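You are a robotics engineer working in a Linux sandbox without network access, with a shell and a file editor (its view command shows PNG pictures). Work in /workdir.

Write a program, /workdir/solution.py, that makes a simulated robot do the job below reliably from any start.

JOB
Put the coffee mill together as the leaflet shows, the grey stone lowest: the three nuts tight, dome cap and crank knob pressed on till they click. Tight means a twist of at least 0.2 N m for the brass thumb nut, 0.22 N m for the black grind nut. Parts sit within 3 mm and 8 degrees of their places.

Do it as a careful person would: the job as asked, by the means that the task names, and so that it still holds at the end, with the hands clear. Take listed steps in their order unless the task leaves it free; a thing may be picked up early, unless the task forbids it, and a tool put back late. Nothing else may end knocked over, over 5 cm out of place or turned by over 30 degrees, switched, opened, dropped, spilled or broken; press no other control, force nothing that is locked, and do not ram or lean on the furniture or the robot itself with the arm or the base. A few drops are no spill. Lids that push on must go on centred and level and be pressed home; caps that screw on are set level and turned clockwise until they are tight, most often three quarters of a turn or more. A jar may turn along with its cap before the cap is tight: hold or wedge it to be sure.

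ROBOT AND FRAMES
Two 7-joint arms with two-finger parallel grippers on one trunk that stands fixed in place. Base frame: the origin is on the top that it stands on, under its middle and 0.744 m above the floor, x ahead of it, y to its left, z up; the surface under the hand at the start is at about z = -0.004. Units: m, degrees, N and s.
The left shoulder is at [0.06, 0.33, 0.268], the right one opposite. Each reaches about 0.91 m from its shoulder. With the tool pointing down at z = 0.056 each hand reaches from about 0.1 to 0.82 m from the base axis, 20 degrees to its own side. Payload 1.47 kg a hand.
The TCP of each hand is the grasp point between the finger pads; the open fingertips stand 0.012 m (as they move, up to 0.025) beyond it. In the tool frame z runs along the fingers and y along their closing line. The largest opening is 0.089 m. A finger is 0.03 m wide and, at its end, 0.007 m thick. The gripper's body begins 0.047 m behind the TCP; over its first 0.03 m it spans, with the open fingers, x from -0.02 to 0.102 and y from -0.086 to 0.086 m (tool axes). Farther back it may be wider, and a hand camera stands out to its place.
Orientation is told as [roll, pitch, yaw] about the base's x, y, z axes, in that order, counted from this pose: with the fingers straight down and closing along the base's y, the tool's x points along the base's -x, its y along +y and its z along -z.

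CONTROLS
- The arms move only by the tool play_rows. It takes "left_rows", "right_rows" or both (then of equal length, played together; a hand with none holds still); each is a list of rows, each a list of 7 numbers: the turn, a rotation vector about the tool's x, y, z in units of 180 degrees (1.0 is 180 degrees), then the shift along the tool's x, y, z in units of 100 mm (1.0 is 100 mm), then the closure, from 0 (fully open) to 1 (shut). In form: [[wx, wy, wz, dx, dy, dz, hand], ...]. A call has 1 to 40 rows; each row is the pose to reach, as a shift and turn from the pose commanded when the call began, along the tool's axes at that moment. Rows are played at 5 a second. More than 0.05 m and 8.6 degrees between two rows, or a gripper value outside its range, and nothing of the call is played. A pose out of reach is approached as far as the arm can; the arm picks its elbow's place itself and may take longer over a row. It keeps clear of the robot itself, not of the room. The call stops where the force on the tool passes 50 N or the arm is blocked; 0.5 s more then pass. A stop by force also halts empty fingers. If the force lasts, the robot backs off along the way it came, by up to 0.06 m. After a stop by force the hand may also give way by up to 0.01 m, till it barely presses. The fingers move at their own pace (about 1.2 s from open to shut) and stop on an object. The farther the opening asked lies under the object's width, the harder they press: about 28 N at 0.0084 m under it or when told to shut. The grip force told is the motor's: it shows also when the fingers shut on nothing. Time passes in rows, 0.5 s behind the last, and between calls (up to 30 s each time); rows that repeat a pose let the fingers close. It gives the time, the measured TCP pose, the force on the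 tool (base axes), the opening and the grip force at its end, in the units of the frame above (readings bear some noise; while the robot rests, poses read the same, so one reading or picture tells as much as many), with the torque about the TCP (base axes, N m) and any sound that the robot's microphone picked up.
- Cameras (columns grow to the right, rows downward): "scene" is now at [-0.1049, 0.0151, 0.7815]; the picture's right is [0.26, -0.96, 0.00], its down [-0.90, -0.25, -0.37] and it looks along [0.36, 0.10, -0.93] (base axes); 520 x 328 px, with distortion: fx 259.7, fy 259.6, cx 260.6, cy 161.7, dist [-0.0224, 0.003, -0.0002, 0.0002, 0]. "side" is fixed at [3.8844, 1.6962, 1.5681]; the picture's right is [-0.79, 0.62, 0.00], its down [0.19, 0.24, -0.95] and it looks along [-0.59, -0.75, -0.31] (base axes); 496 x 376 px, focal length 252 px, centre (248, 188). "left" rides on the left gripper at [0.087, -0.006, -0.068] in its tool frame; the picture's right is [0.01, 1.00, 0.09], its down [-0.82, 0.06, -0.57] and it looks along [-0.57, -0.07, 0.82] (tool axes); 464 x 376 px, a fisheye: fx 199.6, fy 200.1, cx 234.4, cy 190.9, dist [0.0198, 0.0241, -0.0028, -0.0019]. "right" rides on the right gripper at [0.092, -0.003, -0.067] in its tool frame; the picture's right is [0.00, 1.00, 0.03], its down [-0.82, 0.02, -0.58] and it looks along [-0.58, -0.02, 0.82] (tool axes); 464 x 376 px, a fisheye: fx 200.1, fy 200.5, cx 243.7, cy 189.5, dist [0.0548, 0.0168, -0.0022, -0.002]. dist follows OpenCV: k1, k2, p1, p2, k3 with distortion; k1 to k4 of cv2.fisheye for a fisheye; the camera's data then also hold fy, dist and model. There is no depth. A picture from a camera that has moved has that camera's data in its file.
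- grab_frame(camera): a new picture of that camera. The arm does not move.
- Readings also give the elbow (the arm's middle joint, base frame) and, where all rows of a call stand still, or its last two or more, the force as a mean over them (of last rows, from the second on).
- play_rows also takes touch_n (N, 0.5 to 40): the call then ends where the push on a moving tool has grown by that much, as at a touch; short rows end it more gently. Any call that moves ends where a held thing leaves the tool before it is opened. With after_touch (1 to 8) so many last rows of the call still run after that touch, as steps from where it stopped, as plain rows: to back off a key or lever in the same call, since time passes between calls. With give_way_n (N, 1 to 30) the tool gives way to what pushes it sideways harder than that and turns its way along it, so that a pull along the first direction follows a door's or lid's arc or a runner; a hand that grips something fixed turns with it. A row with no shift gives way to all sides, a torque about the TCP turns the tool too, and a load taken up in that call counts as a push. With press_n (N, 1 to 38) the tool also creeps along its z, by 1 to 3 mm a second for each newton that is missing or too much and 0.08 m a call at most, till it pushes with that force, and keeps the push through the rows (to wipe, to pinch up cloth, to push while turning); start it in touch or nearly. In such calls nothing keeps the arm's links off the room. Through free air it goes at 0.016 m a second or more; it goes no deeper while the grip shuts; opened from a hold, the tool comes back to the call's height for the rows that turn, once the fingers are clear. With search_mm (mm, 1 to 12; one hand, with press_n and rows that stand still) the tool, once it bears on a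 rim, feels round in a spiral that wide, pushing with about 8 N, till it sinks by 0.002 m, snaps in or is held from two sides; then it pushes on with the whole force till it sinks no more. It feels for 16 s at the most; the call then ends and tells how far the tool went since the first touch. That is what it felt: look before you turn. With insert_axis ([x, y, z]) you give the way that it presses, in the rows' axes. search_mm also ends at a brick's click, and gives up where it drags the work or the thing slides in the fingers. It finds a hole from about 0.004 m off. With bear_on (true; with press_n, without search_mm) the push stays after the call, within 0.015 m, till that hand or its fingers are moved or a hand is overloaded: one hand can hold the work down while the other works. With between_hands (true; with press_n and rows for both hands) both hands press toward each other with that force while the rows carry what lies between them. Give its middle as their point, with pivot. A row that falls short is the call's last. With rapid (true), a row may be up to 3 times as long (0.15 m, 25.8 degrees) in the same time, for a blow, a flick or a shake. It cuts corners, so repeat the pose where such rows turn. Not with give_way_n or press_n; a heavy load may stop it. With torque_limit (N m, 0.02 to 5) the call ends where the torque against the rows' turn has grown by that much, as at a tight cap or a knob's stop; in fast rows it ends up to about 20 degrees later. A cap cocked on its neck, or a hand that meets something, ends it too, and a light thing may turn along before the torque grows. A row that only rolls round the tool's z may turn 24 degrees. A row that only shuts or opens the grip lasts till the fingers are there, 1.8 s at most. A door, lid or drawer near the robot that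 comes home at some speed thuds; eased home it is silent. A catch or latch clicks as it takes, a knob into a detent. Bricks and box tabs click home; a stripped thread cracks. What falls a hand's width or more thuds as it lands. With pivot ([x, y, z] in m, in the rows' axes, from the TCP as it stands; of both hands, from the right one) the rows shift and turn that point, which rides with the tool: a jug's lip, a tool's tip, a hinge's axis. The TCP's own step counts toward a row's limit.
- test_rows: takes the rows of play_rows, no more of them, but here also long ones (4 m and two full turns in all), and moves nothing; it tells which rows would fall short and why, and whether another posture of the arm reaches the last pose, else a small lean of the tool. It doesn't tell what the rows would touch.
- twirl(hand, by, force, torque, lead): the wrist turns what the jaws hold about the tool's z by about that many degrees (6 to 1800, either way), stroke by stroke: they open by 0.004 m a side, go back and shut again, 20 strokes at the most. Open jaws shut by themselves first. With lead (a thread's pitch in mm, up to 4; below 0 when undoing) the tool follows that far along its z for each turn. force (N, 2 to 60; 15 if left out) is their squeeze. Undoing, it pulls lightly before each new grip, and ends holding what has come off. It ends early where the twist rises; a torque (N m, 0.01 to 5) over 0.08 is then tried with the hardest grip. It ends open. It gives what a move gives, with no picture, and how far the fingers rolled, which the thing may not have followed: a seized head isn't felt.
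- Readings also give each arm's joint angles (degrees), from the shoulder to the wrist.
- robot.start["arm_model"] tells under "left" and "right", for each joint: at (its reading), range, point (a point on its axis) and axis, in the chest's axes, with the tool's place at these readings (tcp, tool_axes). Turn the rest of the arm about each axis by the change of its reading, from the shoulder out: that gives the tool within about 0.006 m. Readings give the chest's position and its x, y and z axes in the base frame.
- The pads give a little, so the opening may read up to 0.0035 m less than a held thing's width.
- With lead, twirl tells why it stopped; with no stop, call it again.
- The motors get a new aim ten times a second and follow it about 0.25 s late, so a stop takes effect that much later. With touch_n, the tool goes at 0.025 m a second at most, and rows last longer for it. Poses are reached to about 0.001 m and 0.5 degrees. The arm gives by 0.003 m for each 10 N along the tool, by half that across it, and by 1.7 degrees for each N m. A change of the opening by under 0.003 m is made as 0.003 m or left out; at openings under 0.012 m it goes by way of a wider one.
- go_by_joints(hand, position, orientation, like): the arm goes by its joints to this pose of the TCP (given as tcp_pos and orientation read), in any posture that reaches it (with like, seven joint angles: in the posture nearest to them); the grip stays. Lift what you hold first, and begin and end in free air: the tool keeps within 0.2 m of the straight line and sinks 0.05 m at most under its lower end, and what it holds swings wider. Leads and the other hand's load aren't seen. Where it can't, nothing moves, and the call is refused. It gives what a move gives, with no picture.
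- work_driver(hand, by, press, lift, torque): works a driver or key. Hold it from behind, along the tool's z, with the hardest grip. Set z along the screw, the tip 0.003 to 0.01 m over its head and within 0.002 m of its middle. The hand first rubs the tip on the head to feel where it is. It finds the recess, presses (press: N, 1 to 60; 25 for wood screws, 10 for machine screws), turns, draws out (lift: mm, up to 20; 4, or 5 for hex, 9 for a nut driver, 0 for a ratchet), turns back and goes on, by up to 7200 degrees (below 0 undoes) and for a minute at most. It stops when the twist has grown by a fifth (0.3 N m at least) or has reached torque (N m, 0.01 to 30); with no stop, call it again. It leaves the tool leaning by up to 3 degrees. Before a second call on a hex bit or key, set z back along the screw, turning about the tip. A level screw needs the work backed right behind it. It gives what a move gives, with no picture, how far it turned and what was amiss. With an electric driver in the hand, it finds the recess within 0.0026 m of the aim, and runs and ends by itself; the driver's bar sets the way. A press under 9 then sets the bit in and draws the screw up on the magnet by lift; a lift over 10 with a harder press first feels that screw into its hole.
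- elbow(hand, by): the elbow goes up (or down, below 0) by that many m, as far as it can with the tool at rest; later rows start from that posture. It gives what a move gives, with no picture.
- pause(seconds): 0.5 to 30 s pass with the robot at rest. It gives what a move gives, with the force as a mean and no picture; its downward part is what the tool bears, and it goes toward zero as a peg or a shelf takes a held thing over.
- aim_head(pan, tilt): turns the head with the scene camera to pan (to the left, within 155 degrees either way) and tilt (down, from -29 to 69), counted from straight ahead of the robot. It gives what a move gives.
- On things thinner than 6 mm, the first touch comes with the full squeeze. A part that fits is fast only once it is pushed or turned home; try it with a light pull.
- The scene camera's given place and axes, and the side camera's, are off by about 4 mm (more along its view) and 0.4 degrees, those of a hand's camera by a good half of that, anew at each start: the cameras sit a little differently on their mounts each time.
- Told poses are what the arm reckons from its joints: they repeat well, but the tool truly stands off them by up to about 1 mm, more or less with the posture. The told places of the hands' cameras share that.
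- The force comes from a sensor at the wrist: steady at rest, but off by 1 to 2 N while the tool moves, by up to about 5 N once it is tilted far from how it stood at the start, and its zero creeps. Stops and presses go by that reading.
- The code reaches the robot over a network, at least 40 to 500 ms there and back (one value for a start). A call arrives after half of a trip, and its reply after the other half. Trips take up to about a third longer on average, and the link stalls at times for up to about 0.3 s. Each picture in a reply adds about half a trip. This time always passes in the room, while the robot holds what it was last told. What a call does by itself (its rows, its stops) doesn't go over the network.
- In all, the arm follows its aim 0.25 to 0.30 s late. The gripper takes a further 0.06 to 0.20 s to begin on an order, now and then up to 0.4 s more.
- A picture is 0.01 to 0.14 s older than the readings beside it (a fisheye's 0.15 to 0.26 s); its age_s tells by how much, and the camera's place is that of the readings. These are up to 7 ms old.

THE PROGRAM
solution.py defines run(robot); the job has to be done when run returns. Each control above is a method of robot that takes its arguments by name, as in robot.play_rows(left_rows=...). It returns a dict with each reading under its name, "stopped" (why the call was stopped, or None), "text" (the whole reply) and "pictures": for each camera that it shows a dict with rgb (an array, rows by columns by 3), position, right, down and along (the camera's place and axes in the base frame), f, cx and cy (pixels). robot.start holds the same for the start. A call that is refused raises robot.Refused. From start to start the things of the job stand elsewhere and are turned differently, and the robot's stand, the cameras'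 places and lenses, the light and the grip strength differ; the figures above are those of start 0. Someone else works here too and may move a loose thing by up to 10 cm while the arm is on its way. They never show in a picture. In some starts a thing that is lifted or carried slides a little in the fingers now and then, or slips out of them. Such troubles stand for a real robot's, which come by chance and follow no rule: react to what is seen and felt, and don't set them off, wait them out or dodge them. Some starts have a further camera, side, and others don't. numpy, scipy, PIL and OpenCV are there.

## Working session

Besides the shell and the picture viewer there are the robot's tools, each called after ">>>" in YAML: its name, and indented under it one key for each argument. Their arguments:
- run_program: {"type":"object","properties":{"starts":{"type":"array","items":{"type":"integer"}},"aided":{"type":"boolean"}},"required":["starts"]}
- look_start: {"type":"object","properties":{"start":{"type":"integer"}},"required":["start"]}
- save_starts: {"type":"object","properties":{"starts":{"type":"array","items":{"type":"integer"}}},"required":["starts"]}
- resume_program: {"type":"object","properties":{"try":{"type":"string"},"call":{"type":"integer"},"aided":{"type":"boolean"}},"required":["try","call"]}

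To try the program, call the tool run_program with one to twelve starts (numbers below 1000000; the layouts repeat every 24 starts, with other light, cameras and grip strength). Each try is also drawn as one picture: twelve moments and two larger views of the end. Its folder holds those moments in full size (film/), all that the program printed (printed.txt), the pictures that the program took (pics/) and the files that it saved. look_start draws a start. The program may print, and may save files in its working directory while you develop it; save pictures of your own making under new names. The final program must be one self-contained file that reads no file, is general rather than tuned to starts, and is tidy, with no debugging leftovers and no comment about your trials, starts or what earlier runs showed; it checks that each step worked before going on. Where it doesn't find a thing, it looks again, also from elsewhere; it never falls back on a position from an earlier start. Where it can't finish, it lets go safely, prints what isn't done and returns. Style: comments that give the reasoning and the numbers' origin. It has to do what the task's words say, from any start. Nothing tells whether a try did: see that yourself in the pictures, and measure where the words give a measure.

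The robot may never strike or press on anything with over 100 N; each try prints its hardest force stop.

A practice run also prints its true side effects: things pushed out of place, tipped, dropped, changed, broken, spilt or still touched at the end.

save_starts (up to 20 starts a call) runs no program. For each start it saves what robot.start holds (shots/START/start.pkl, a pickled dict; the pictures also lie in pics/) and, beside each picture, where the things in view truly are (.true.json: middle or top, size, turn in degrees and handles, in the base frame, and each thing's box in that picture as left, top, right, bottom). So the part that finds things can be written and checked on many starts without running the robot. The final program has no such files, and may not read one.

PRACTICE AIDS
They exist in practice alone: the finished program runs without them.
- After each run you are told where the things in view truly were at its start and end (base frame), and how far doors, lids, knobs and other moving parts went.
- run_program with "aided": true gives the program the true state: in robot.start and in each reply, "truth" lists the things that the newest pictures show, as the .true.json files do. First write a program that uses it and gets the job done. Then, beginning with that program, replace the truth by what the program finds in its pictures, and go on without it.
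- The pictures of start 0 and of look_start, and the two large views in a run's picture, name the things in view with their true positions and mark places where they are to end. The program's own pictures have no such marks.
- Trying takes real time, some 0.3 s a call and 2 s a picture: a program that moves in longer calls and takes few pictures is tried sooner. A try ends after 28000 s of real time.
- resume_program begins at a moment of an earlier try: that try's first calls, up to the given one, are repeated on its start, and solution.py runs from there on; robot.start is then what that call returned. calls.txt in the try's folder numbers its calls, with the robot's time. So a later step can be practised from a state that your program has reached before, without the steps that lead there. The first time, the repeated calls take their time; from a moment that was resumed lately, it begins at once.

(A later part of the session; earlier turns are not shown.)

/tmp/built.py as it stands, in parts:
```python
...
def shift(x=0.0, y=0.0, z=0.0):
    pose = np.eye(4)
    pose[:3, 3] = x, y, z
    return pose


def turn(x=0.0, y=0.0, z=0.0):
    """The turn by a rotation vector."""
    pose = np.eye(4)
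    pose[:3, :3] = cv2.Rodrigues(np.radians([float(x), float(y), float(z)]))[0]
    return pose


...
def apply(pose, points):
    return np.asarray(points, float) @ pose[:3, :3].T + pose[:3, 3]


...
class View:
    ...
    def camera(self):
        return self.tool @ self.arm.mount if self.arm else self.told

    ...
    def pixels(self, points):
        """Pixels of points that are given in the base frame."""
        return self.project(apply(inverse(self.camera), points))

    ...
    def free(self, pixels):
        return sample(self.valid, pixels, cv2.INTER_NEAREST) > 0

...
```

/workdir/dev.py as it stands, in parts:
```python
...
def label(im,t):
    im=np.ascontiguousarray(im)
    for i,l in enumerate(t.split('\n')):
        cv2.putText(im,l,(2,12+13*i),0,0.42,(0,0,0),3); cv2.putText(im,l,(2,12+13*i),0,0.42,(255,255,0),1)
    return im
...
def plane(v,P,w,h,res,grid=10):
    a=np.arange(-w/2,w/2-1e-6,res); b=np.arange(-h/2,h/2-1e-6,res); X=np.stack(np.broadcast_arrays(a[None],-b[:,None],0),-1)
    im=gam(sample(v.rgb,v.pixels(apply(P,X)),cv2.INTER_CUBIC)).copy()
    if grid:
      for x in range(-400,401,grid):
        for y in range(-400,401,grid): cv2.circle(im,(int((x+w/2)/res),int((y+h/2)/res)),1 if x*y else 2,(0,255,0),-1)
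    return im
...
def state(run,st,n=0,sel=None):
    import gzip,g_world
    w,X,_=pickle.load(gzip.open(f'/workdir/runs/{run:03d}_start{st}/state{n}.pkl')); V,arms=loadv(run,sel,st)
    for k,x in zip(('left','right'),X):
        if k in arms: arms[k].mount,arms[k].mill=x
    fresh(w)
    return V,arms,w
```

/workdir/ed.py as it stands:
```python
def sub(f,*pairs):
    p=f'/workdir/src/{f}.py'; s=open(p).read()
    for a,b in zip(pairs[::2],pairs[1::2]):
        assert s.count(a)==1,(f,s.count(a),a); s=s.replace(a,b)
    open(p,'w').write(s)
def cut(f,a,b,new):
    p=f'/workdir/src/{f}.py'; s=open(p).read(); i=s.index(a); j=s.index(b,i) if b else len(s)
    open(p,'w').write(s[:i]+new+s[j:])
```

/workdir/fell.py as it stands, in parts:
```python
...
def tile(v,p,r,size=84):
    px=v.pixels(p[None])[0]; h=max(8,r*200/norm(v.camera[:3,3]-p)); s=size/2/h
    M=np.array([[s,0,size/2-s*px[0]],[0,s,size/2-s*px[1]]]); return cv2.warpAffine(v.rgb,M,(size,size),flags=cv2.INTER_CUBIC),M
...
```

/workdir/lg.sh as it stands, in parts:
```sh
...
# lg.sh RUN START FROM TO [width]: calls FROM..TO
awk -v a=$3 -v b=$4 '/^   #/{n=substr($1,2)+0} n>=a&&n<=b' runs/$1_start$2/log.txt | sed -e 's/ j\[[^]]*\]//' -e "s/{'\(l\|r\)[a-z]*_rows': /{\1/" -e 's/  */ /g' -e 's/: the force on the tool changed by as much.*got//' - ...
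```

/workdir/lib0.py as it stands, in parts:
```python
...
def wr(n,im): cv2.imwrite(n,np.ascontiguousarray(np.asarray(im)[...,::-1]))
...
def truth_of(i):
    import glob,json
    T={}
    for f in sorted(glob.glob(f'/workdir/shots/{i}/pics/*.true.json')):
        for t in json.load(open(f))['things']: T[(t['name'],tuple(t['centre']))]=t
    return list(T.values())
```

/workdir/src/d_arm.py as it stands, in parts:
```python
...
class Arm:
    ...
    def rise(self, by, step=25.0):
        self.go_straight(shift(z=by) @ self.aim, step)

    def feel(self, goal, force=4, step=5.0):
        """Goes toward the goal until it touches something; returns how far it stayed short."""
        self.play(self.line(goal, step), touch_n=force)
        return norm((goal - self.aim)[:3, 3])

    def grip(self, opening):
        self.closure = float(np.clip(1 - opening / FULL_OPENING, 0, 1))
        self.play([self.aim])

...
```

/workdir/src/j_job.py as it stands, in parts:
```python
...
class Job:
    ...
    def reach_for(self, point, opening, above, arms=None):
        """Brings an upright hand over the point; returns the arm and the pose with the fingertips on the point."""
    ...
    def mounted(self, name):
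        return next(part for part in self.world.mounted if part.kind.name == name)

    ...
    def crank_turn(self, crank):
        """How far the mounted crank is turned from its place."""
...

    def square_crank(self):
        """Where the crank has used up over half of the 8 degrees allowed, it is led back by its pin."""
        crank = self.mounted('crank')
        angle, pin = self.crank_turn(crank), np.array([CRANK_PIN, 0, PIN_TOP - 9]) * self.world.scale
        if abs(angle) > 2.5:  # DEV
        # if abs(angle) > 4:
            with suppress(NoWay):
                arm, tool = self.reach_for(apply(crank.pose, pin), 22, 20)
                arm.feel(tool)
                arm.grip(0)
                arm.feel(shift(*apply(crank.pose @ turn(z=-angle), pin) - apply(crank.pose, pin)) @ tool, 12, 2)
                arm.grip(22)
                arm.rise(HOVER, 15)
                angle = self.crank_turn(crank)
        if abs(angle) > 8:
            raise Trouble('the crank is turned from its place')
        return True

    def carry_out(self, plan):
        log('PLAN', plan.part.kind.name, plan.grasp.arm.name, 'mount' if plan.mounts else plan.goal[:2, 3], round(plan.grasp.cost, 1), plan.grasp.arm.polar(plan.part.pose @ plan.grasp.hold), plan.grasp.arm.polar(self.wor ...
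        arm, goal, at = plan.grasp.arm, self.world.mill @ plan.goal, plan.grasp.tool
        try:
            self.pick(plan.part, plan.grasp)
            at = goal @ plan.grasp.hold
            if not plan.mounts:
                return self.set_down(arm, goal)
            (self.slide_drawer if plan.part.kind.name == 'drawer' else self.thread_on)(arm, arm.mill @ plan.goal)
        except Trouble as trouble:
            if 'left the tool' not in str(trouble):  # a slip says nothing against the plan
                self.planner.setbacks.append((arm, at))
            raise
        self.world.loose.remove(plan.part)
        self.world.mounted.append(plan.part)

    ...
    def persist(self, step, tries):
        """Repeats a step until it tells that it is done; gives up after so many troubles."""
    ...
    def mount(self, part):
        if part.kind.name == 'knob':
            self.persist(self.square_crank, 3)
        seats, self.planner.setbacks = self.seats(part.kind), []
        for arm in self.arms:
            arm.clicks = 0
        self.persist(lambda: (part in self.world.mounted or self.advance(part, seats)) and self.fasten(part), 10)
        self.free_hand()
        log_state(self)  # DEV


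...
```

>>> run_program:
  starts: [195,196,199,200,201,206,208,209]
  aided: true

```text
start 195: the program ran to its end; ended at 2476 s after 1431 calls; force stops 0; side effects: none; picture: runs/035_start195/film.png
truly, at the start (base frame, m): grounds drawer middle [0.358, -0.273, 0.017], turned -125.0 degrees; grey bed stone middle [0.487, 0.474, 0.008], turned 38.0 degrees; white runner stone middle [0.421, 0.379, 0.008], turned 179.0 degrees; square drive sleeve middle [0.182, 0.075, 0.048], turned -68.0 degrees; stone casing middle [0.34, 0.507, 0.018], turned -92.0 degrees; copper hopper middle [0.591, 0.407, 0.018], turned -110.0 degrees; feed worm middle [0.392, 0.281, 0.024], turned -131.0 degrees; mill crank middle [0.238, 0.313, 0.011], turned 34.0 degrees; thrust washer middle [0.188, 0.015, 0.018], turned -82.0 degrees; red spacer middle [0.459, 0.018, 0.006], turned -161.0 degrees; brass thumb nut middle [0.517, -0.054, 0.007], turned 123.0 degrees; brass thumb nut middle [0.137, -0.217, 0.007], turned -122.0 degrees; black grind nut middle [0.383, -0.034, 0.006], turned -19.0 degrees; dome cap middle [0.48, -0.148, 0.008], turned 2.0 degrees; crank knob middle [0.567, 0.234, 0.013], turned -96.0 degrees; parts board middle [0.202, -0.035, 0.013], turned -80.0 degrees
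truly, at the end (base frame, m): grounds drawer middle [0.355, 0.159, 0.025], turned -96.0 degrees; stone casing middle [0.376, 0.155, 0.08], turned 137.0 degrees; copper hopper middle [0.378, 0.156, 0.117], turned -96.0 degrees; feed worm middle [0.378, 0.156, 0.118], turned 84.0 degrees; mill crank middle [0.374, 0.132, 0.154], turned -97.0 degrees; brass thumb nut middle [0.37, 0.087, 0.109], turned 178.0 degrees; brass thumb nut middle [0.385, 0.225, 0.109], turned 10.0 degrees; black grind nut middle [0.377, 0.156, 0.179], turned -144.0 degrees; crank knob middle [0.368, 0.08, 0.167], turned 19.0 degrees

start 196: the program ran to its end; ended at 2077 s after 1434 calls; force stops 0; side effects: none; picture: runs/035_start196/film.png
truly, at the start (base frame, m): grounds drawer middle [0.246, 0.598, 0.008], turned 5.0 degrees; grey bed stone middle [0.392, 0.398, 0.0], turned -60.0 degrees; white runner stone middle [0.528, 0.359, 0.0], turned -157.0 degrees; square drive sleeve middle [0.277, 0.021, 0.038], turned 64.0 degrees; stone casing middle [0.13, 0.128, 0.01], turned 12.0 degrees; copper hopper middle [0.424, 0.546, 0.01], turned 49.0 degrees; feed worm middle [0.235, 0.358, 0.016], turned -148.0 degrees; mill crank middle [0.17, 0.248, 0.002], turned -173.0 degrees; thrust washer middle [0.283, -0.017, 0.009], turned 98.0 degrees; red spacer middle [0.407, -0.082, -0.002], turned 64.0 degrees; brass thumb nut middle [0.391, 0.041, -0.001], turned -97.0 degrees; brass thumb nut middle [0.226, 0.124, 0.003], turned 85.0 degrees; black grind nut middle [0.091, 0.028, -0.002], turned -35.0 degrees; dome cap middle [0.215, 0.072, 0.0], turned -14.0 degrees; crank knob middle [0.458, 0.137, 0.005], turned -99.0 degrees; leaflet middle [0.626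, 0.082, 0.121], turned -106.0 degrees
truly, at the end (base frame, m): grounds drawer middle [0.33, 0.2, 0.016], turned -94.0 degrees; stone casing middle [0.352, 0.197, 0.069], turned 12.0 degrees; copper hopper middle [0.352, 0.198, 0.105], turned 86.0 degrees; feed worm middle [0.352, 0.198, 0.106], turned -4.0 degrees; mill crank middle [0.35, 0.175, 0.14], turned -96.0 degrees; brass thumb nut middle [0.346, 0.131, 0.097], turned 151.0 degrees; brass thumb nut middle [0.357, 0.265, 0.097], turned -115.0 degrees; black grind nut middle [0.351, 0.198, 0.165], turned 133.0 degrees; dome cap middle [0.351, 0.198, 0.181], turned -60.0 degrees; crank knob middle [0.345, 0.124, 0.154], turned -97.0 degrees

start 199: the program ran to its end; ended at 1742 s after 1194 calls; force stops 0; side effects: none; picture: runs/035_start199/film.png
truly, at the start (base frame, m): grounds drawer middle [0.422, 0.173, 0.006], turned -100.0 degrees; grey bed stone middle [0.369, 0.4, -0.002], turned -157.0 degrees; white runner stone middle [0.174, 0.628, -0.002], turned -10.0 degrees; square drive sleeve middle [0.169, -0.021, 0.034], turned 140.0 degrees; stone casing middle [0.08, 0.443, 0.008], turned -40.0 degrees; copper hopper middle [0.401, 0.521, 0.008], turned 173.0 degrees; feed worm middle [0.146, 0.544, 0.013], turned 129.0 degrees; mill crank middle [0.493, -0.174, 0.001], turned 9.0 degrees; thrust washer middle [0.166, -0.08, 0.007], turned -111.0 degrees; red spacer middle [0.141, 0.111, -0.003], turned 172.0 degrees; brass thumb nut middle [0.097, 0.107, -0.002], turned 119.0 degrees; brass thumb nut middle [0.132, 0.055, -0.002], turned 98.0 degrees; black grind nut middle [0.296, -0.014, -0.003], turned 67.0 degrees; dome cap middle [0.374, 0.093,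 -0.002], turned 100.0 degrees; crank knob middle [0.286, -0.166, 0.003], turned -111.0 degrees; leaflet middle [0.592, 0.087, 0.124], turned -90.0 degrees
truly, at the end (base frame, m): grounds drawer middle [0.245, 0.15, 0.014], turned -94.0 degrees; white runner stone middle [0.265, 0.149, 0.069], turned 92.0 degrees; square drive sleeve middle [0.265, 0.149, 0.097], turned 91.0 degrees; stone casing middle [0.265, 0.149, 0.063], turned 156.0 degrees; copper hopper middle [0.266, 0.149, 0.097], turned -94.0 degrees; feed worm middle [0.264, 0.149, 0.098], turned -90.0 degrees; mill crank middle [0.264, 0.127, 0.13], turned -91.0 degrees; red spacer middle [0.265, 0.148, 0.142], turned -86.0 degrees; brass thumb nut middle [0.261, 0.086, 0.09], turned -139.0 degrees; brass thumb nut middle [0.269, 0.212, 0.09], turned -168.0 degrees; black grind nut middle [0.265, 0.149, 0.153], turned 22.0 degrees; dome cap middle [0.265, 0.149, 0.169], turned 159.0 degrees; crank knob middle [0.264, 0.079, 0.143], turned -113.0 degrees

start 200: the program ran to its end; ended at 2227 s after 1337 calls; force stops 0; side effects: none; picture: runs/035_start200/film.png
truly, at the start (base frame, m): grounds drawer middle [0.304, -0.179, 0.011], turned -142.0 degrees; grey bed stone middle [0.175, -0.21, 0.002], turned 42.0 degrees; white runner stone middle [0.079, -0.236, 0.002], turned -150.0 degrees; square drive sleeve middle [0.551, -0.061, 0.043], turned 44.0 degrees; stone casing middle [0.115, 0.027, 0.013], turned -84.0 degrees; copper hopper middle [0.192, 0.169, 0.013], turned 59.0 degrees; feed worm middle [0.201, 0.006, 0.019], turned 14.0 degrees; mill crank middle [0.625, 0.077, 0.005], turned -12.0 degrees; thrust washer middle [0.615, -0.075, 0.012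], turned -19.0 degrees; red spacer middle [0.569, 0.008, 0.0], turned 6.0 degrees; brass thumb nut middle [0.519, -0.014, 0.002], turned 122.0 degrees; brass thumb nut middle [0.628, 0.188, 0.002], turned 168.0 degrees; black grind nut middle [0.42, 0.176, 0.001], turned -174.0 degrees; dome cap middle [0.585, 0.14, 0.002], turned 45.0 degrees; crank knob middle [0.873, -0.011, 0.007], turned 15.0 degrees; leaflet middle [0.466, 0.322, 0.127], turned 3.0 degrees
truly, at the end (base frame, m): grounds drawer middle [0.39, -0.024, 0.019], turned 4.0 degrees; white runner stone middle [0.39, -0.001, 0.081], turned 97.0 degrees; stone casing middle [0.389, -0.001, 0.075], turned -70.0 degrees; copper hopper middle [0.389, -0.001, 0.112], turned -176.0 degrees; feed worm middle [0.39, -0.001, 0.114], turned 4.0 degrees; mill crank middle [0.414, 0.0, 0.15], turned 3.0 degrees; thrust washer middle [0.389, -0.001, 0.155], turned 74.0 degrees; brass thumb nut middle [0.46, 0.004, 0.104], turned 102.0 degrees; brass thumb nut middle [0.319, -0.006, 0.104], turned -15.0 degrees; black grind nut middle [0.389, -0.001, 0.175], turned -16.0 degrees; dome cap middle [0.389, -0.001, 0.194], turned -16.0 degrees; crank knob middle [0.468, 0.003, 0.164], turned 45.0 degrees

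start 201: the program ran to its end; ended at 1809 s after 1257 calls; force stops 0; side effects: none; picture: runs/035_start201/film.png
truly, at the start (base frame, m): grounds drawer middle [0.286, 0.344, 0.013], turned -108.0 degrees; grey bed stone middle [0.479, 0.16, 0.005], turned -151.0 degrees; white runner stone middle [0.403, 0.464, 0.005], turned 18.0 degrees; square drive sleeve middle [0.166, 0.023, 0.042], turned 166.0 degrees; stone casing middle [0.532, 0.331, 0.015], turned 46.0 degrees; copper hopper middle [0.641, 0.2, 0.015], turned -46.0 degrees; feed worm middle [0.42, 0.006, 0.02], turned 79.0 degrees; mill crank middle [0.183, -0.277, 0.007], turned -68.0 degrees; thrust washer middle [0.126, -0.025, 0.014], turned -117.0 degrees; red spacer middle [0.033, -0.162, 0.011], turned -52.0 degrees; brass thumb nut middle [0.331, -0.038, 0.005], turned -166.0 degrees; brass thumb nut middle [0.251, -0.013, 0.005], turned -105.0 degrees; black grind nut middle [0.045, 0.146, 0.004], turned -129.0 degrees; dome cap middle [0.272, -0.206, 0.005], turned 175.0 degrees; crank knob middle [0.32, -0.133, 0.01], turned 77.0 degrees; leaflet middle [0.502, -0.189, 0.129], turned -120.0 degrees
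truly, at the end (base frame, m): grounds drawer middle [0.297, 0.116, 0.021], turned -129.0 degrees; stone casing middle [0.313, 0.102, 0.072], turned 31.0 degrees; copper hopper middle [0.313, 0.103, 0.107], turned -129.0 degrees; feed worm middle [0.313, 0.103, 0.108], turned 55.0 degrees; mill crank middle [0.301, 0.084, 0.141], turned -125.0 degrees; thrust washer middle [0.313, 0.103, 0.146], turned -130.0 degrees; brass thumb nut middle [0.355, 0.153, 0.1], turned -167.0 degrees; brass thumb nut middle [0.271, 0.052, 0.1], turned 170.0 degrees; black grind nut middle [0.313, 0.102, 0.165], turned -56.0 degrees; crank knob middle [0.272, 0.043, 0.154], turned 100.0 degrees

start 206: the program ran to its end; ended at 1616 s after 1111 calls; force stops 0; side effects: none; picture: runs/035_start206/film.png
truly, at the start (base frame, m): grounds drawer middle [0.378, -0.009, 0.016], turned 10.0 degrees; grey bed stone middle [0.273, 0.419, 0.006], turned -116.0 degrees; white runner stone middle [0.18, 0.515, 0.006], turned 131.0 degrees; square drive sleeve middle [0.278, 0.081, 0.048], turned 99.0 degrees; stone casing middle [0.437, 0.313, 0.017], turned -123.0 degrees; copper hopper middle [0.539, 0.577, 0.017], turned -177.0 degrees; feed worm middle [0.473, 0.208, 0.024], turned -161.0 degrees; mill crank middle [0.468, 0.451, 0.009], turned 48.0 degrees; thrust washer middle [0.251, 0.012, 0.017], turned 86.0 degrees; red spacer middle [0.325, -0.23, 0.004], turned -53.0 degrees; brass thumb nut middle [0.122, 0.119, 0.006], turned -43.0 degrees; brass thumb nut middle [0.362, 0.126, 0.014], turned -56.0 degrees; black grind nut middle [0.267, -0.246, 0.005], turned 65.0 degrees; dome cap middle [0.488, 0.097, 0.006], turned -162.0 degrees; crank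 knob middle [0.444, -0.059, 0.012], turned -15.0 degrees; leaflet middle [0.671, 0.182, 0.139], turned -90.0 degrees
truly, at the end (base frame, m): grounds drawer middle [0.305, 0.237, 0.024], turned -95.0 degrees; stone casing middle [0.329, 0.235, 0.082], turned 117.0 degrees; copper hopper middle [0.329, 0.235, 0.12], turned -95.0 degrees; feed worm middle [0.329, 0.235, 0.122], turned 175.0 degrees; mill crank middle [0.326, 0.209, 0.159], turned -96.0 degrees; thrust washer middle [0.329, 0.235, 0.164], turned 36.0 degrees; brass thumb nut middle [0.322, 0.162, 0.112], turned -124.0 degrees; brass thumb nut middle [0.335, 0.308, 0.112], turned 108.0 degrees; black grind nut middle [0.328, 0.235, 0.186], turned -2.0 degrees; dome cap middle [0.328, 0.235, 0.203], turned 139.0 degrees; crank knob middle [0.321, 0.154, 0.174], turned -166.0 degrees

start 208: the program ran to its end; ended at 2162 s after 1677 calls; force stops 0; side effects: none; picture: runs/035_start208/film.png
truly, at the start (base frame, m): grounds drawer middle [0.45, 0.337, 0.012], turned 19.0 degrees; grey bed stone middle [0.538, 0.593, 0.003], turned -115.0 degrees; white runner stone middle [0.35, -0.106, 0.003], turned -38.0 degrees; square drive sleeve middle [0.21, 0.069, 0.044], turned 161.0 degrees; stone casing middle [0.537, 0.134, 0.014], turned 43.0 degrees; copper hopper middle [0.588, 0.336, 0.014], turned 41.0 degrees; feed worm middle [0.464, 0.003, 0.02], turned -126.0 degrees; mill crank middle [0.426, -0.263, 0.006], turned -131.0 degrees; thrust washer middle [0.18, 0.035, 0.013], turned 24.0 degrees; red spacer middle [0.053, 0.163, 0.001], turned -49.0 degrees; brass thumb nut middle [0.284, 0.145, 0.011], turned -64.0 degrees; brass thumb nut middle [0.166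, -0.077, 0.003], turned -32.0 degrees; black grind nut middle [0.591, 0.46, 0.002], turned 1.0 degrees; dome cap middle [0.167, -0.146, 0.003], turned -25.0 degrees; crank knob middle [0.355, -0.002, 0.008], turned -92.0 degrees; leaflet middle [0.631, -0.061, 0.125], turned -135.0 degrees
truly, at the end (base frame, m): grounds drawer middle [0.369, 0.172, 0.021], turned -131.0 degrees; white runner stone middle [0.387, 0.157, 0.083], turned 142.0 degrees; stone casing middle [0.387, 0.157, 0.077], turned 59.0 degrees; copper hopper middle [0.387, 0.157, 0.115], turned -131.0 degrees; feed worm middle [0.387, 0.157, 0.117], turned -40.0 degrees; mill crank middle [0.371, 0.138, 0.153], turned -132.0 degrees; thrust washer middle [0.387, 0.157, 0.159], turned -8.0 degrees; red spacer middle [0.386, 0.157, 0.167], turned -169.0 degrees; brass thumb nut middle [0.34, 0.103, 0.107], turned 135.0 degrees; brass thumb nut middle [0.434, 0.211, 0.107], turned -87.0 degrees; black grind nut middle [0.387, 0.157, 0.18], turned -33.0 degrees; dome cap middle [0.387, 0.157, 0.197], turned 35.0 degrees; crank knob middle [0.334, 0.098, 0.168], turned 9.0 degrees

start 209: the program ran to its end; ended at 1954 s after 1226 calls; force stops 0; side effects: none; picture: runs/035_start209/film.png
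truly, at the start (base frame, m): grounds drawer middle [0.339, 0.448, 0.009], turned 164.0 degrees; grey bed stone middle [0.502, 0.296, 0.001], turned -65.0 degrees; white runner stone middle [0.582, 0.602, 0.001], turned 19.0 degrees; square drive sleeve middle [0.235, 0.074, 0.041], turned -137.0 degrees; stone casing middle [0.567, 0.175, 0.011], turned -151.0 degrees; copper hopper middle [0.735, 0.201, 0.011], turned 116.0 degrees; feed worm middle [0.561, 0.351, 0.017], turned -100.0 degrees; mill crank middle [0.304, -0.05, 0.003], turned -122.0 degrees; thrust washer middle [0.197, 0.038, 0.011], turned -137.0 degrees; red spacer middle [0.135, -0.151, -0.001], turned 72.0 degrees; brass thumb nut middle [0.531, 0.069, 0.0], turned -106.0 degrees; brass thumb nut middle [0.279, 0.167, 0.008], turned -148.0 degrees; black grind nut middle [0.296, -0.161, -0.001], turned -175.0 degrees; dome cap middle [0.182, -0.216, 0.001], turned 41.0 degrees; crank knob middle [0.406, -0.046, 0.006], turned -133.0 degrees; leaflet middle [0.589, -0.111, 0.131], turned -130.0 degrees
truly, at the end (base frame, m): grounds drawer middle [0.357, 0.181, 0.018], turned -133.0 degrees; white runner stone middle [0.375, 0.166, 0.08], turned -41.0 degrees; stone casing middle [0.375, 0.167, 0.074], turned -166.0 degrees; copper hopper middle [0.375, 0.166, 0.112], turned 47.0 degrees; feed worm middle [0.374, 0.166, 0.113], turned -133.0 degrees; mill crank middle [0.357, 0.148, 0.149], turned -134.0 degrees; thrust washer middle [0.374, 0.166, 0.154], turned -88.0 degrees; brass thumb nut middle [0.326, 0.114, 0.104], turned -54.0 degrees; brass thumb nut middle [0.423, 0.219, 0.104], turned -167.0 degrees; black grind nut middle [0.374, 0.166, 0.175], turned -125.0 degrees;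 dome cap middle [0.374, 0.166, 0.192], turned 81.0 degrees; crank knob middle [0.32, 0.109, 0.163], turned 97.0 degrees
```

```bash
cd /workdir; cp -r src src_035; cat runs/035_*/printed.txt; for s in 195 196 199 200 201 206 208 209; do echo "== $s"; grep -h "TROUBLE\|^crank" runs/035_start$s/log.txt | cut -c1-150; done
```

```text
== 195
TROUBLE put thumb nut Trouble('stopped (left hand): the held thing left the tool; the commanded pose is now the measured one')
TROUBLE put worm Trouble('stopped in row 3 (left hand): the held thing left the tool; the commanded pose is now the measured one')
TROUBLE pick crank NoWay(Refused('it found no way there; nothing moved'))
crank crank -1.99 [377. 157. 154.] err[0.05 0.65 0.1 ] yaw 0 lean 0/0
TROUBLE pick knob Trouble('it is not held')
TROUBLE pick knob Moved('it lies otherwise')
== 196
TROUBLE pick hopper Moved('it is no longer there')
TROUBLE pick thumb nut Moved('it lies otherwise')
TROUBLE pick worm NoWay(Refused('it found no way there; nothing moved'))
TROUBLE pick worm NoWay(Refused('it found no way there; nothing moved'))
TROUBLE pick worm NoWay(Refused('it found no way there; nothing moved'))
TROUBLE pick worm NoWay(Refused('it found no way there; nothing moved'))
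crank crank -0.81 [351. 199. 140.] err[0.03 0.31 0.08] yaw 1 lean 0/0
TROUBLE pick knob Moved('it is not between the fingers')
== 199
TROUBLE pick sleeve Moved('it lies otherwise')
TROUBLE put white stone Trouble('stopped (left hand): the held thing left the tool; the commanded pose is now the measured one')
crank crank 3.65 [265. 149. 131.] err[-0.1  -0.13  0.93] yaw -0 lean 0/0
crank crank 2.73 [265. 149. 131.] err[ 0.55 -0.13  0.93] yaw -0 lean 0/0
== 200
TROUBLE put thumb nut Trouble('stopped (left hand): the held thing left the tool; the commanded pose is now the measured one')
TROUBLE set grind nut Trouble('stopped in row 4 (left hand): the held thing left the tool; the commanded pose is now the measured one')
TROUBLE set grind nut Trouble('stopped in row 4 (left hand): the held thing left the tool; the commanded pose is now the measured one')
crank crank -1.74 [390.  -1. 150.] err[-0.    0.01 -0.18] yaw 0 lean 0/0
== 201
crank crank 3.03 [313. 102. 142.] err[-0.63  0.12  0.76] yaw 0 lean 0/0
crank crank 2.85 [313. 102. 142.] err[-0.69  0.16  0.76] yaw 0 lean 0/0
TROUBLE put knob Trouble('stopped in row 6 (left hand): the held thing left the tool; the commanded pose is now the measured one')
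TROUBLE pick knob Moved('it lies otherwise')
== 206
TROUBLE pick drawer Moved('it is no longer there')
crank crank -0.08 [328. 235. 160.] err[0.08 0.43 0.88] yaw 2 lean 0/0
== 208
TROUBLE pick thumb nut Moved('it is no longer there')
TROUBLE put drawer Trouble('stopped in row 6 (right hand): the held thing left the tool; the commanded pose is now the measured one')
TROUBLE pick drawer Moved('it lies otherwise')
TROUBLE set drawer Trouble('stopped (left hand): the held thing left the tool; the commanded pose is now the measured one')
crank crank -2.65 [387. 157. 154.] err[-0.06  0.03  0.26] yaw 1 lean 0/0
crank crank -1.78 [387. 157. 154.] err[ 0.21 -0.22  0.26] yaw 1 lean 0/0
== 209
TROUBLE pick thumb nut Moved('it is no longer there')
crank crank -2.10 [374. 167. 150.] err[-0.07  1.09  0.94] yaw 1 lean 0/0
TROUBLE pick knob Trouble('stopped in row 3 (left hand): the held thing left the tool; the commanded pose is now the measured one')
```

View /workdir/runs/035_start195/film.png

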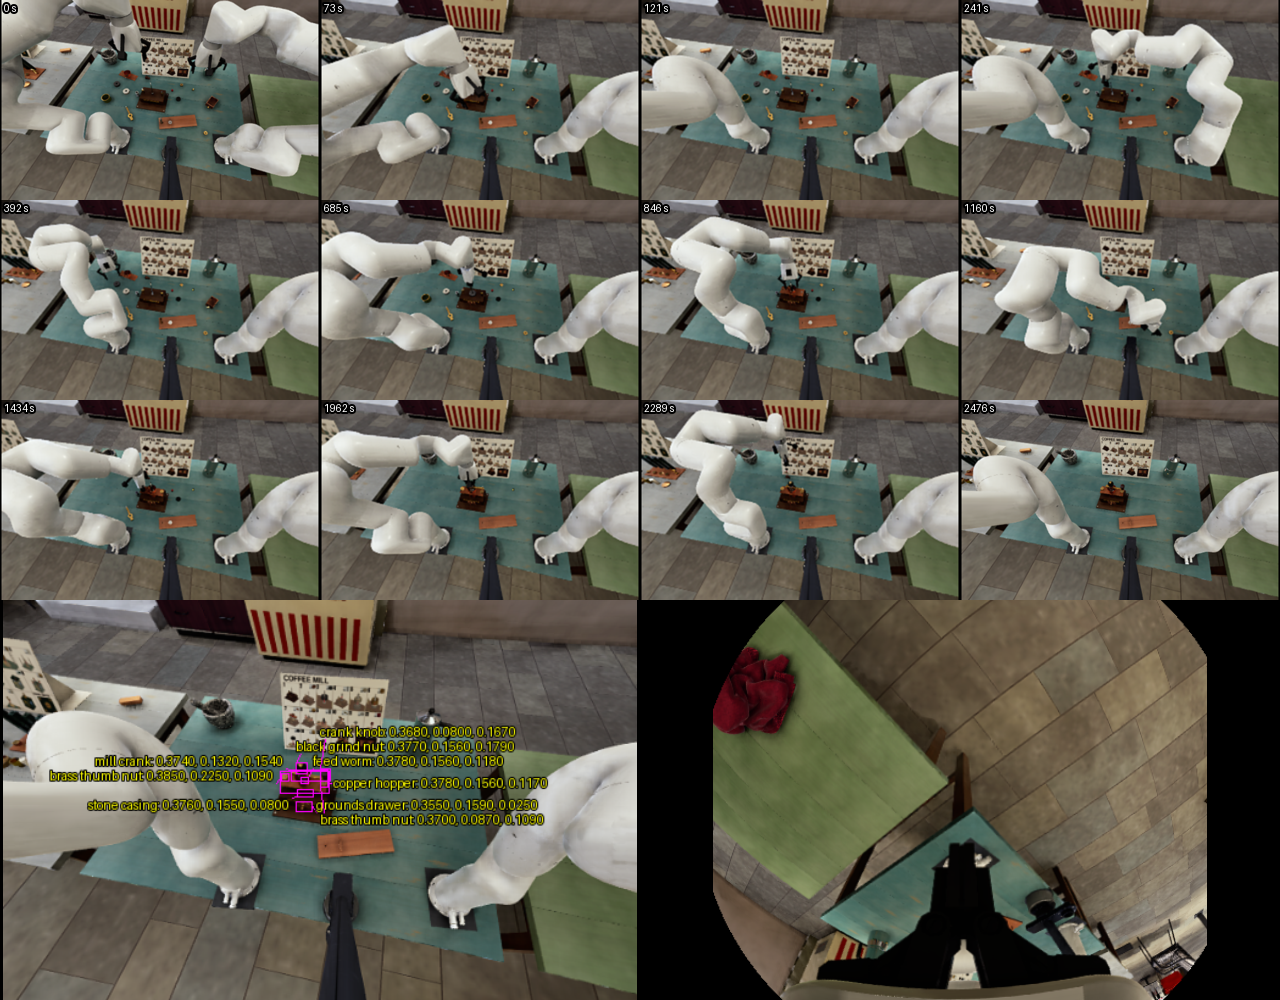

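```bash
cd /workdir && for s in 199 201 208; do n=$(grep -n "^crank" runs/035_start$s/log.txt | head -1 | cut -d: -f1); m=$(grep -n "^crank" runs/035_start$s/log.txt | tail -1 | cut -d: -f1); sed -n "${n},${m}p" runs/035_start$s/log.txt | grep -A3 "touch_n': 4" | sed 's/ j\[[^]]*\]//; s/ r[0-9]* play_rows//' | cut -c1-250; echo; done
```

```text
   #1114 t1641.7 {'right_rows': 5, 'touch_n': 4} p[264.8  78.2 156.9] o[  0.    0.  -30.1] w21.9 g0.0 F[0.4 0.5 0.3] T[-0.07  0.06  0.  ] 
   #1115 t1643.5 {'right_rows': 1} p[265.1  79.1 157.1] o[  0.2   0.  -30.1] w5.7 g24.2 F[1.5 3.  0.4] T[-0.03  0.    0.01] 
   #1116 t1644.9 {'right_rows': 3, 'touch_n': 12} p[264.2  78.9 157.4] o[  0.4  -0.2 -30.4] w5.7 g24.6 F[6.8 3.  0.3] T[ 0.   -0.12 -0.04] 
   #1117 t1646.7 {'right_rows': 1} p[263.9  79.  157.3] o[  0.4  -0.2 -30.4] w21.9 g0.0 F[0.2 0.6 0.1] T[-0.06  0.    0.  ] 

   #1026 t1490.2 {'right_rows': 5, 'touch_n': 4} p[269.2  43.5 168. ] o[   0.    0. -180.] w22.0 g0.1 F[-1.3 -0.2  1.2] T[ 0.02 -0.24  0.  ] 
   #1027 t1491.7 {'right_rows': 1} p[269.3  44.1 168.2] o[  -0.2    0.1 -179.9] w5.8 g27.5 F[-0.8  1.9  1.1] T[ 0.11 -0.22  0.04] 
   #1028 t1492.8 {'right_rows': 2, 'touch_n': 12} p[269.   44.3 168.2] o[  0.    0.2 179.7] w5.8 g27.3 F[ 4.6 -0.9  1.4] T[ 0.03 -0.29 -0.02] 
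   #1029 t1494.5 {'right_rows': 1} p[268.9  44.4 168.1] o[  0.    0.3 179.7] w22.0 g0.0 F[-1.5 -0.3  1.3] T[ 0.03 -0.26  0.  ] 

   #1591 t2069.1 {'left_rows': 5, 'touch_n': 4} p[332.1  98.7 180.5] o[ 0.   0.  90.1] w22.1 g0.1 F[-0.5  1.2  0.5] T[-0.18 -0.07  0.  ] 
   #1592 t2070.5 {'left_rows': 1} p[332.   98.7 180.6] o[ 0.   0.  90.1] w6.4 g27.4 F[-1.3  0.9  0.5] T[-0.17 -0.04  0.01] 
   #1593 t2071.4 {'left_rows': 2, 'touch_n': 12} p[332.6  98.  180.7] o[ 0.4 -0.4 90.2] w6.4 g27.3 F[-5.7  5.5  2. ] T[-0.06  0.06  0.03] 
   #1594 t2073.1 {'left_rows': 1} p[332.8  97.8 180.7] o[ 0.4 -0.4 90.2] w22.1 g0.1 F[-0.5  1.2  0.6] T[-0.18 -0.07  0.  ] 
```

```bash
cd /workdir && python - <<'E'
from ed import *
cut('j_job','    def square_crank(self):','    def carry_out(self, plan):','''    def square_crank(self):
        """The parts put on so far may have turned the crank. While it is still free, it is led back by its pin."""
        crank = self.mounted('crank')
        error, pin = self.crank_turn(crank) - self.DRAG, np.array([CRANK_PIN, 0, PIN_TOP - 9]) * self.world.scale
        if abs(error) > 0.7:  # DEV
        # if abs(error) > 2:
            with suppress(NoWay):
                arm, tool = self.reach_for(apply(crank.pose, pin), 22, 20)
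                arm.feel(tool)
                arm.grip(0)
                arm.feel(shift(*apply(crank.pose @ turn(z=-error), pin) - apply(crank.pose, pin)) @ tool, 4, 2)
                arm.grip(22)
                arm.rise(HOVER, 15)
                self.crank_turn(crank)  # DEV
        return True

    def check_crank(self):
        """The grind nut has clamped the crank; where its pin has ended is needed for the knob."""
        angle = self.crank_turn(self.mounted('crank'))
        if abs(angle) > 8:
            print(f'The crank is turned by {angle:.0f} degrees from its place.')
        return True

''')
sub('j_job','''        if part.kind.name == 'knob':
            self.persist(self.square_crank, 3)
''','''        if part.kind.name in ('grind nut', 'knob'):
            self.persist(self.check_crank if part.kind.name == 'knob' else self.square_crank, 3)
''')
E
sed -n 70,80p dev.py | cut -c1-220; python - <<'E'
import sys; sys.path.insert(0,'/workdir')
import lib0
print([t for t in lib0.truth_of(4) if t['name']=='leaflet'])
E
```

```text
def plane(v,P,w,h,res,grid=10):
    a=np.arange(-w/2,w/2-1e-6,res); b=np.arange(-h/2,h/2-1e-6,res); X=np.stack(np.broadcast_arrays(a[None],-b[:,None],0),-1)
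    im=gam(sample(v.rgb,v.pixels(apply(P,X)),cv2.INTER_CUBIC)).copy()
    if grid:
      for x in range(-400,401,grid):
        for y in range(-400,401,grid): cv2.circle(im,(int((x+w/2)/res),int((y+h/2)/res)),1 if x*y else 2,(0,255,0),-1)
    return im
NAMES={'grounds drawer':'drawer','grey bed stone':'grey stone','white runner stone':'white stone','square drive sleeve':'sleeve','stone casing':'casing','copper hopper':'hopper','feed worm':'worm','mill crank':'crank','t
def true_pose(t,kind):
    p=kind.shape.points; mid=(p.min(0)+p.max(0))/2
    return shift(*np.array(t['centre'])*1000)@turn(z=t['yaw']+(180 if t['tilt']>20 else 0))@turn(y=t['tilt'])@shift(*-mid)
[{'name': 'leaflet', 'centre': [0.626, 0.082, 0.121], 'size': [0.408, 0.187, 0.258], 'yaw': -106.0, 'tilt': 0, 'foot_top_z': [-0.008, 0.25], 'box': [298, 14, 460, 167]}]
```

```bash
cd /workdir && cat > t26.py <<'E'
# rectified leaflets
from dev import *
from j_job import *
import sys,pickle
ims=[]
for a in sys.argv[1:]:
    run,st=map(int,a.split(':')); V,_,W=state(run,st,0,range(0,70)); V=[v for v in V[:70]]
    t=next(t for v in V for t in v.d['truth'] if t['name']=='leaflet'); c=np.array(t['centre'])*1000
    P=shift(*c)@turn(z=t['yaw'])@shift(y=-18)@turn(x=60); corners=apply(P,np.array([[x,y,0] for x in np.linspace(-190,190,7) for y in (-110,0,100)]))
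    def q(v):
        px=v.pixels(corners); return v.free(px).mean()**4*cv2.contourArea(cv2.convexHull(px.astype(np.float32)))*((v.camera[:3,3]-c)@P[:3,2]>100)
    v=max(V,key=q); ims.append(label(plane(v,P,440,300,1.0,0),str(st)))
wr('v/a.png',tile(ims,3))
E
python t26.py 35:195 35:196 35:199 35:200 35:201 35:206 35:208 35:209 34:186 34:187 34:190 31:145
```

```text
(no output)
```

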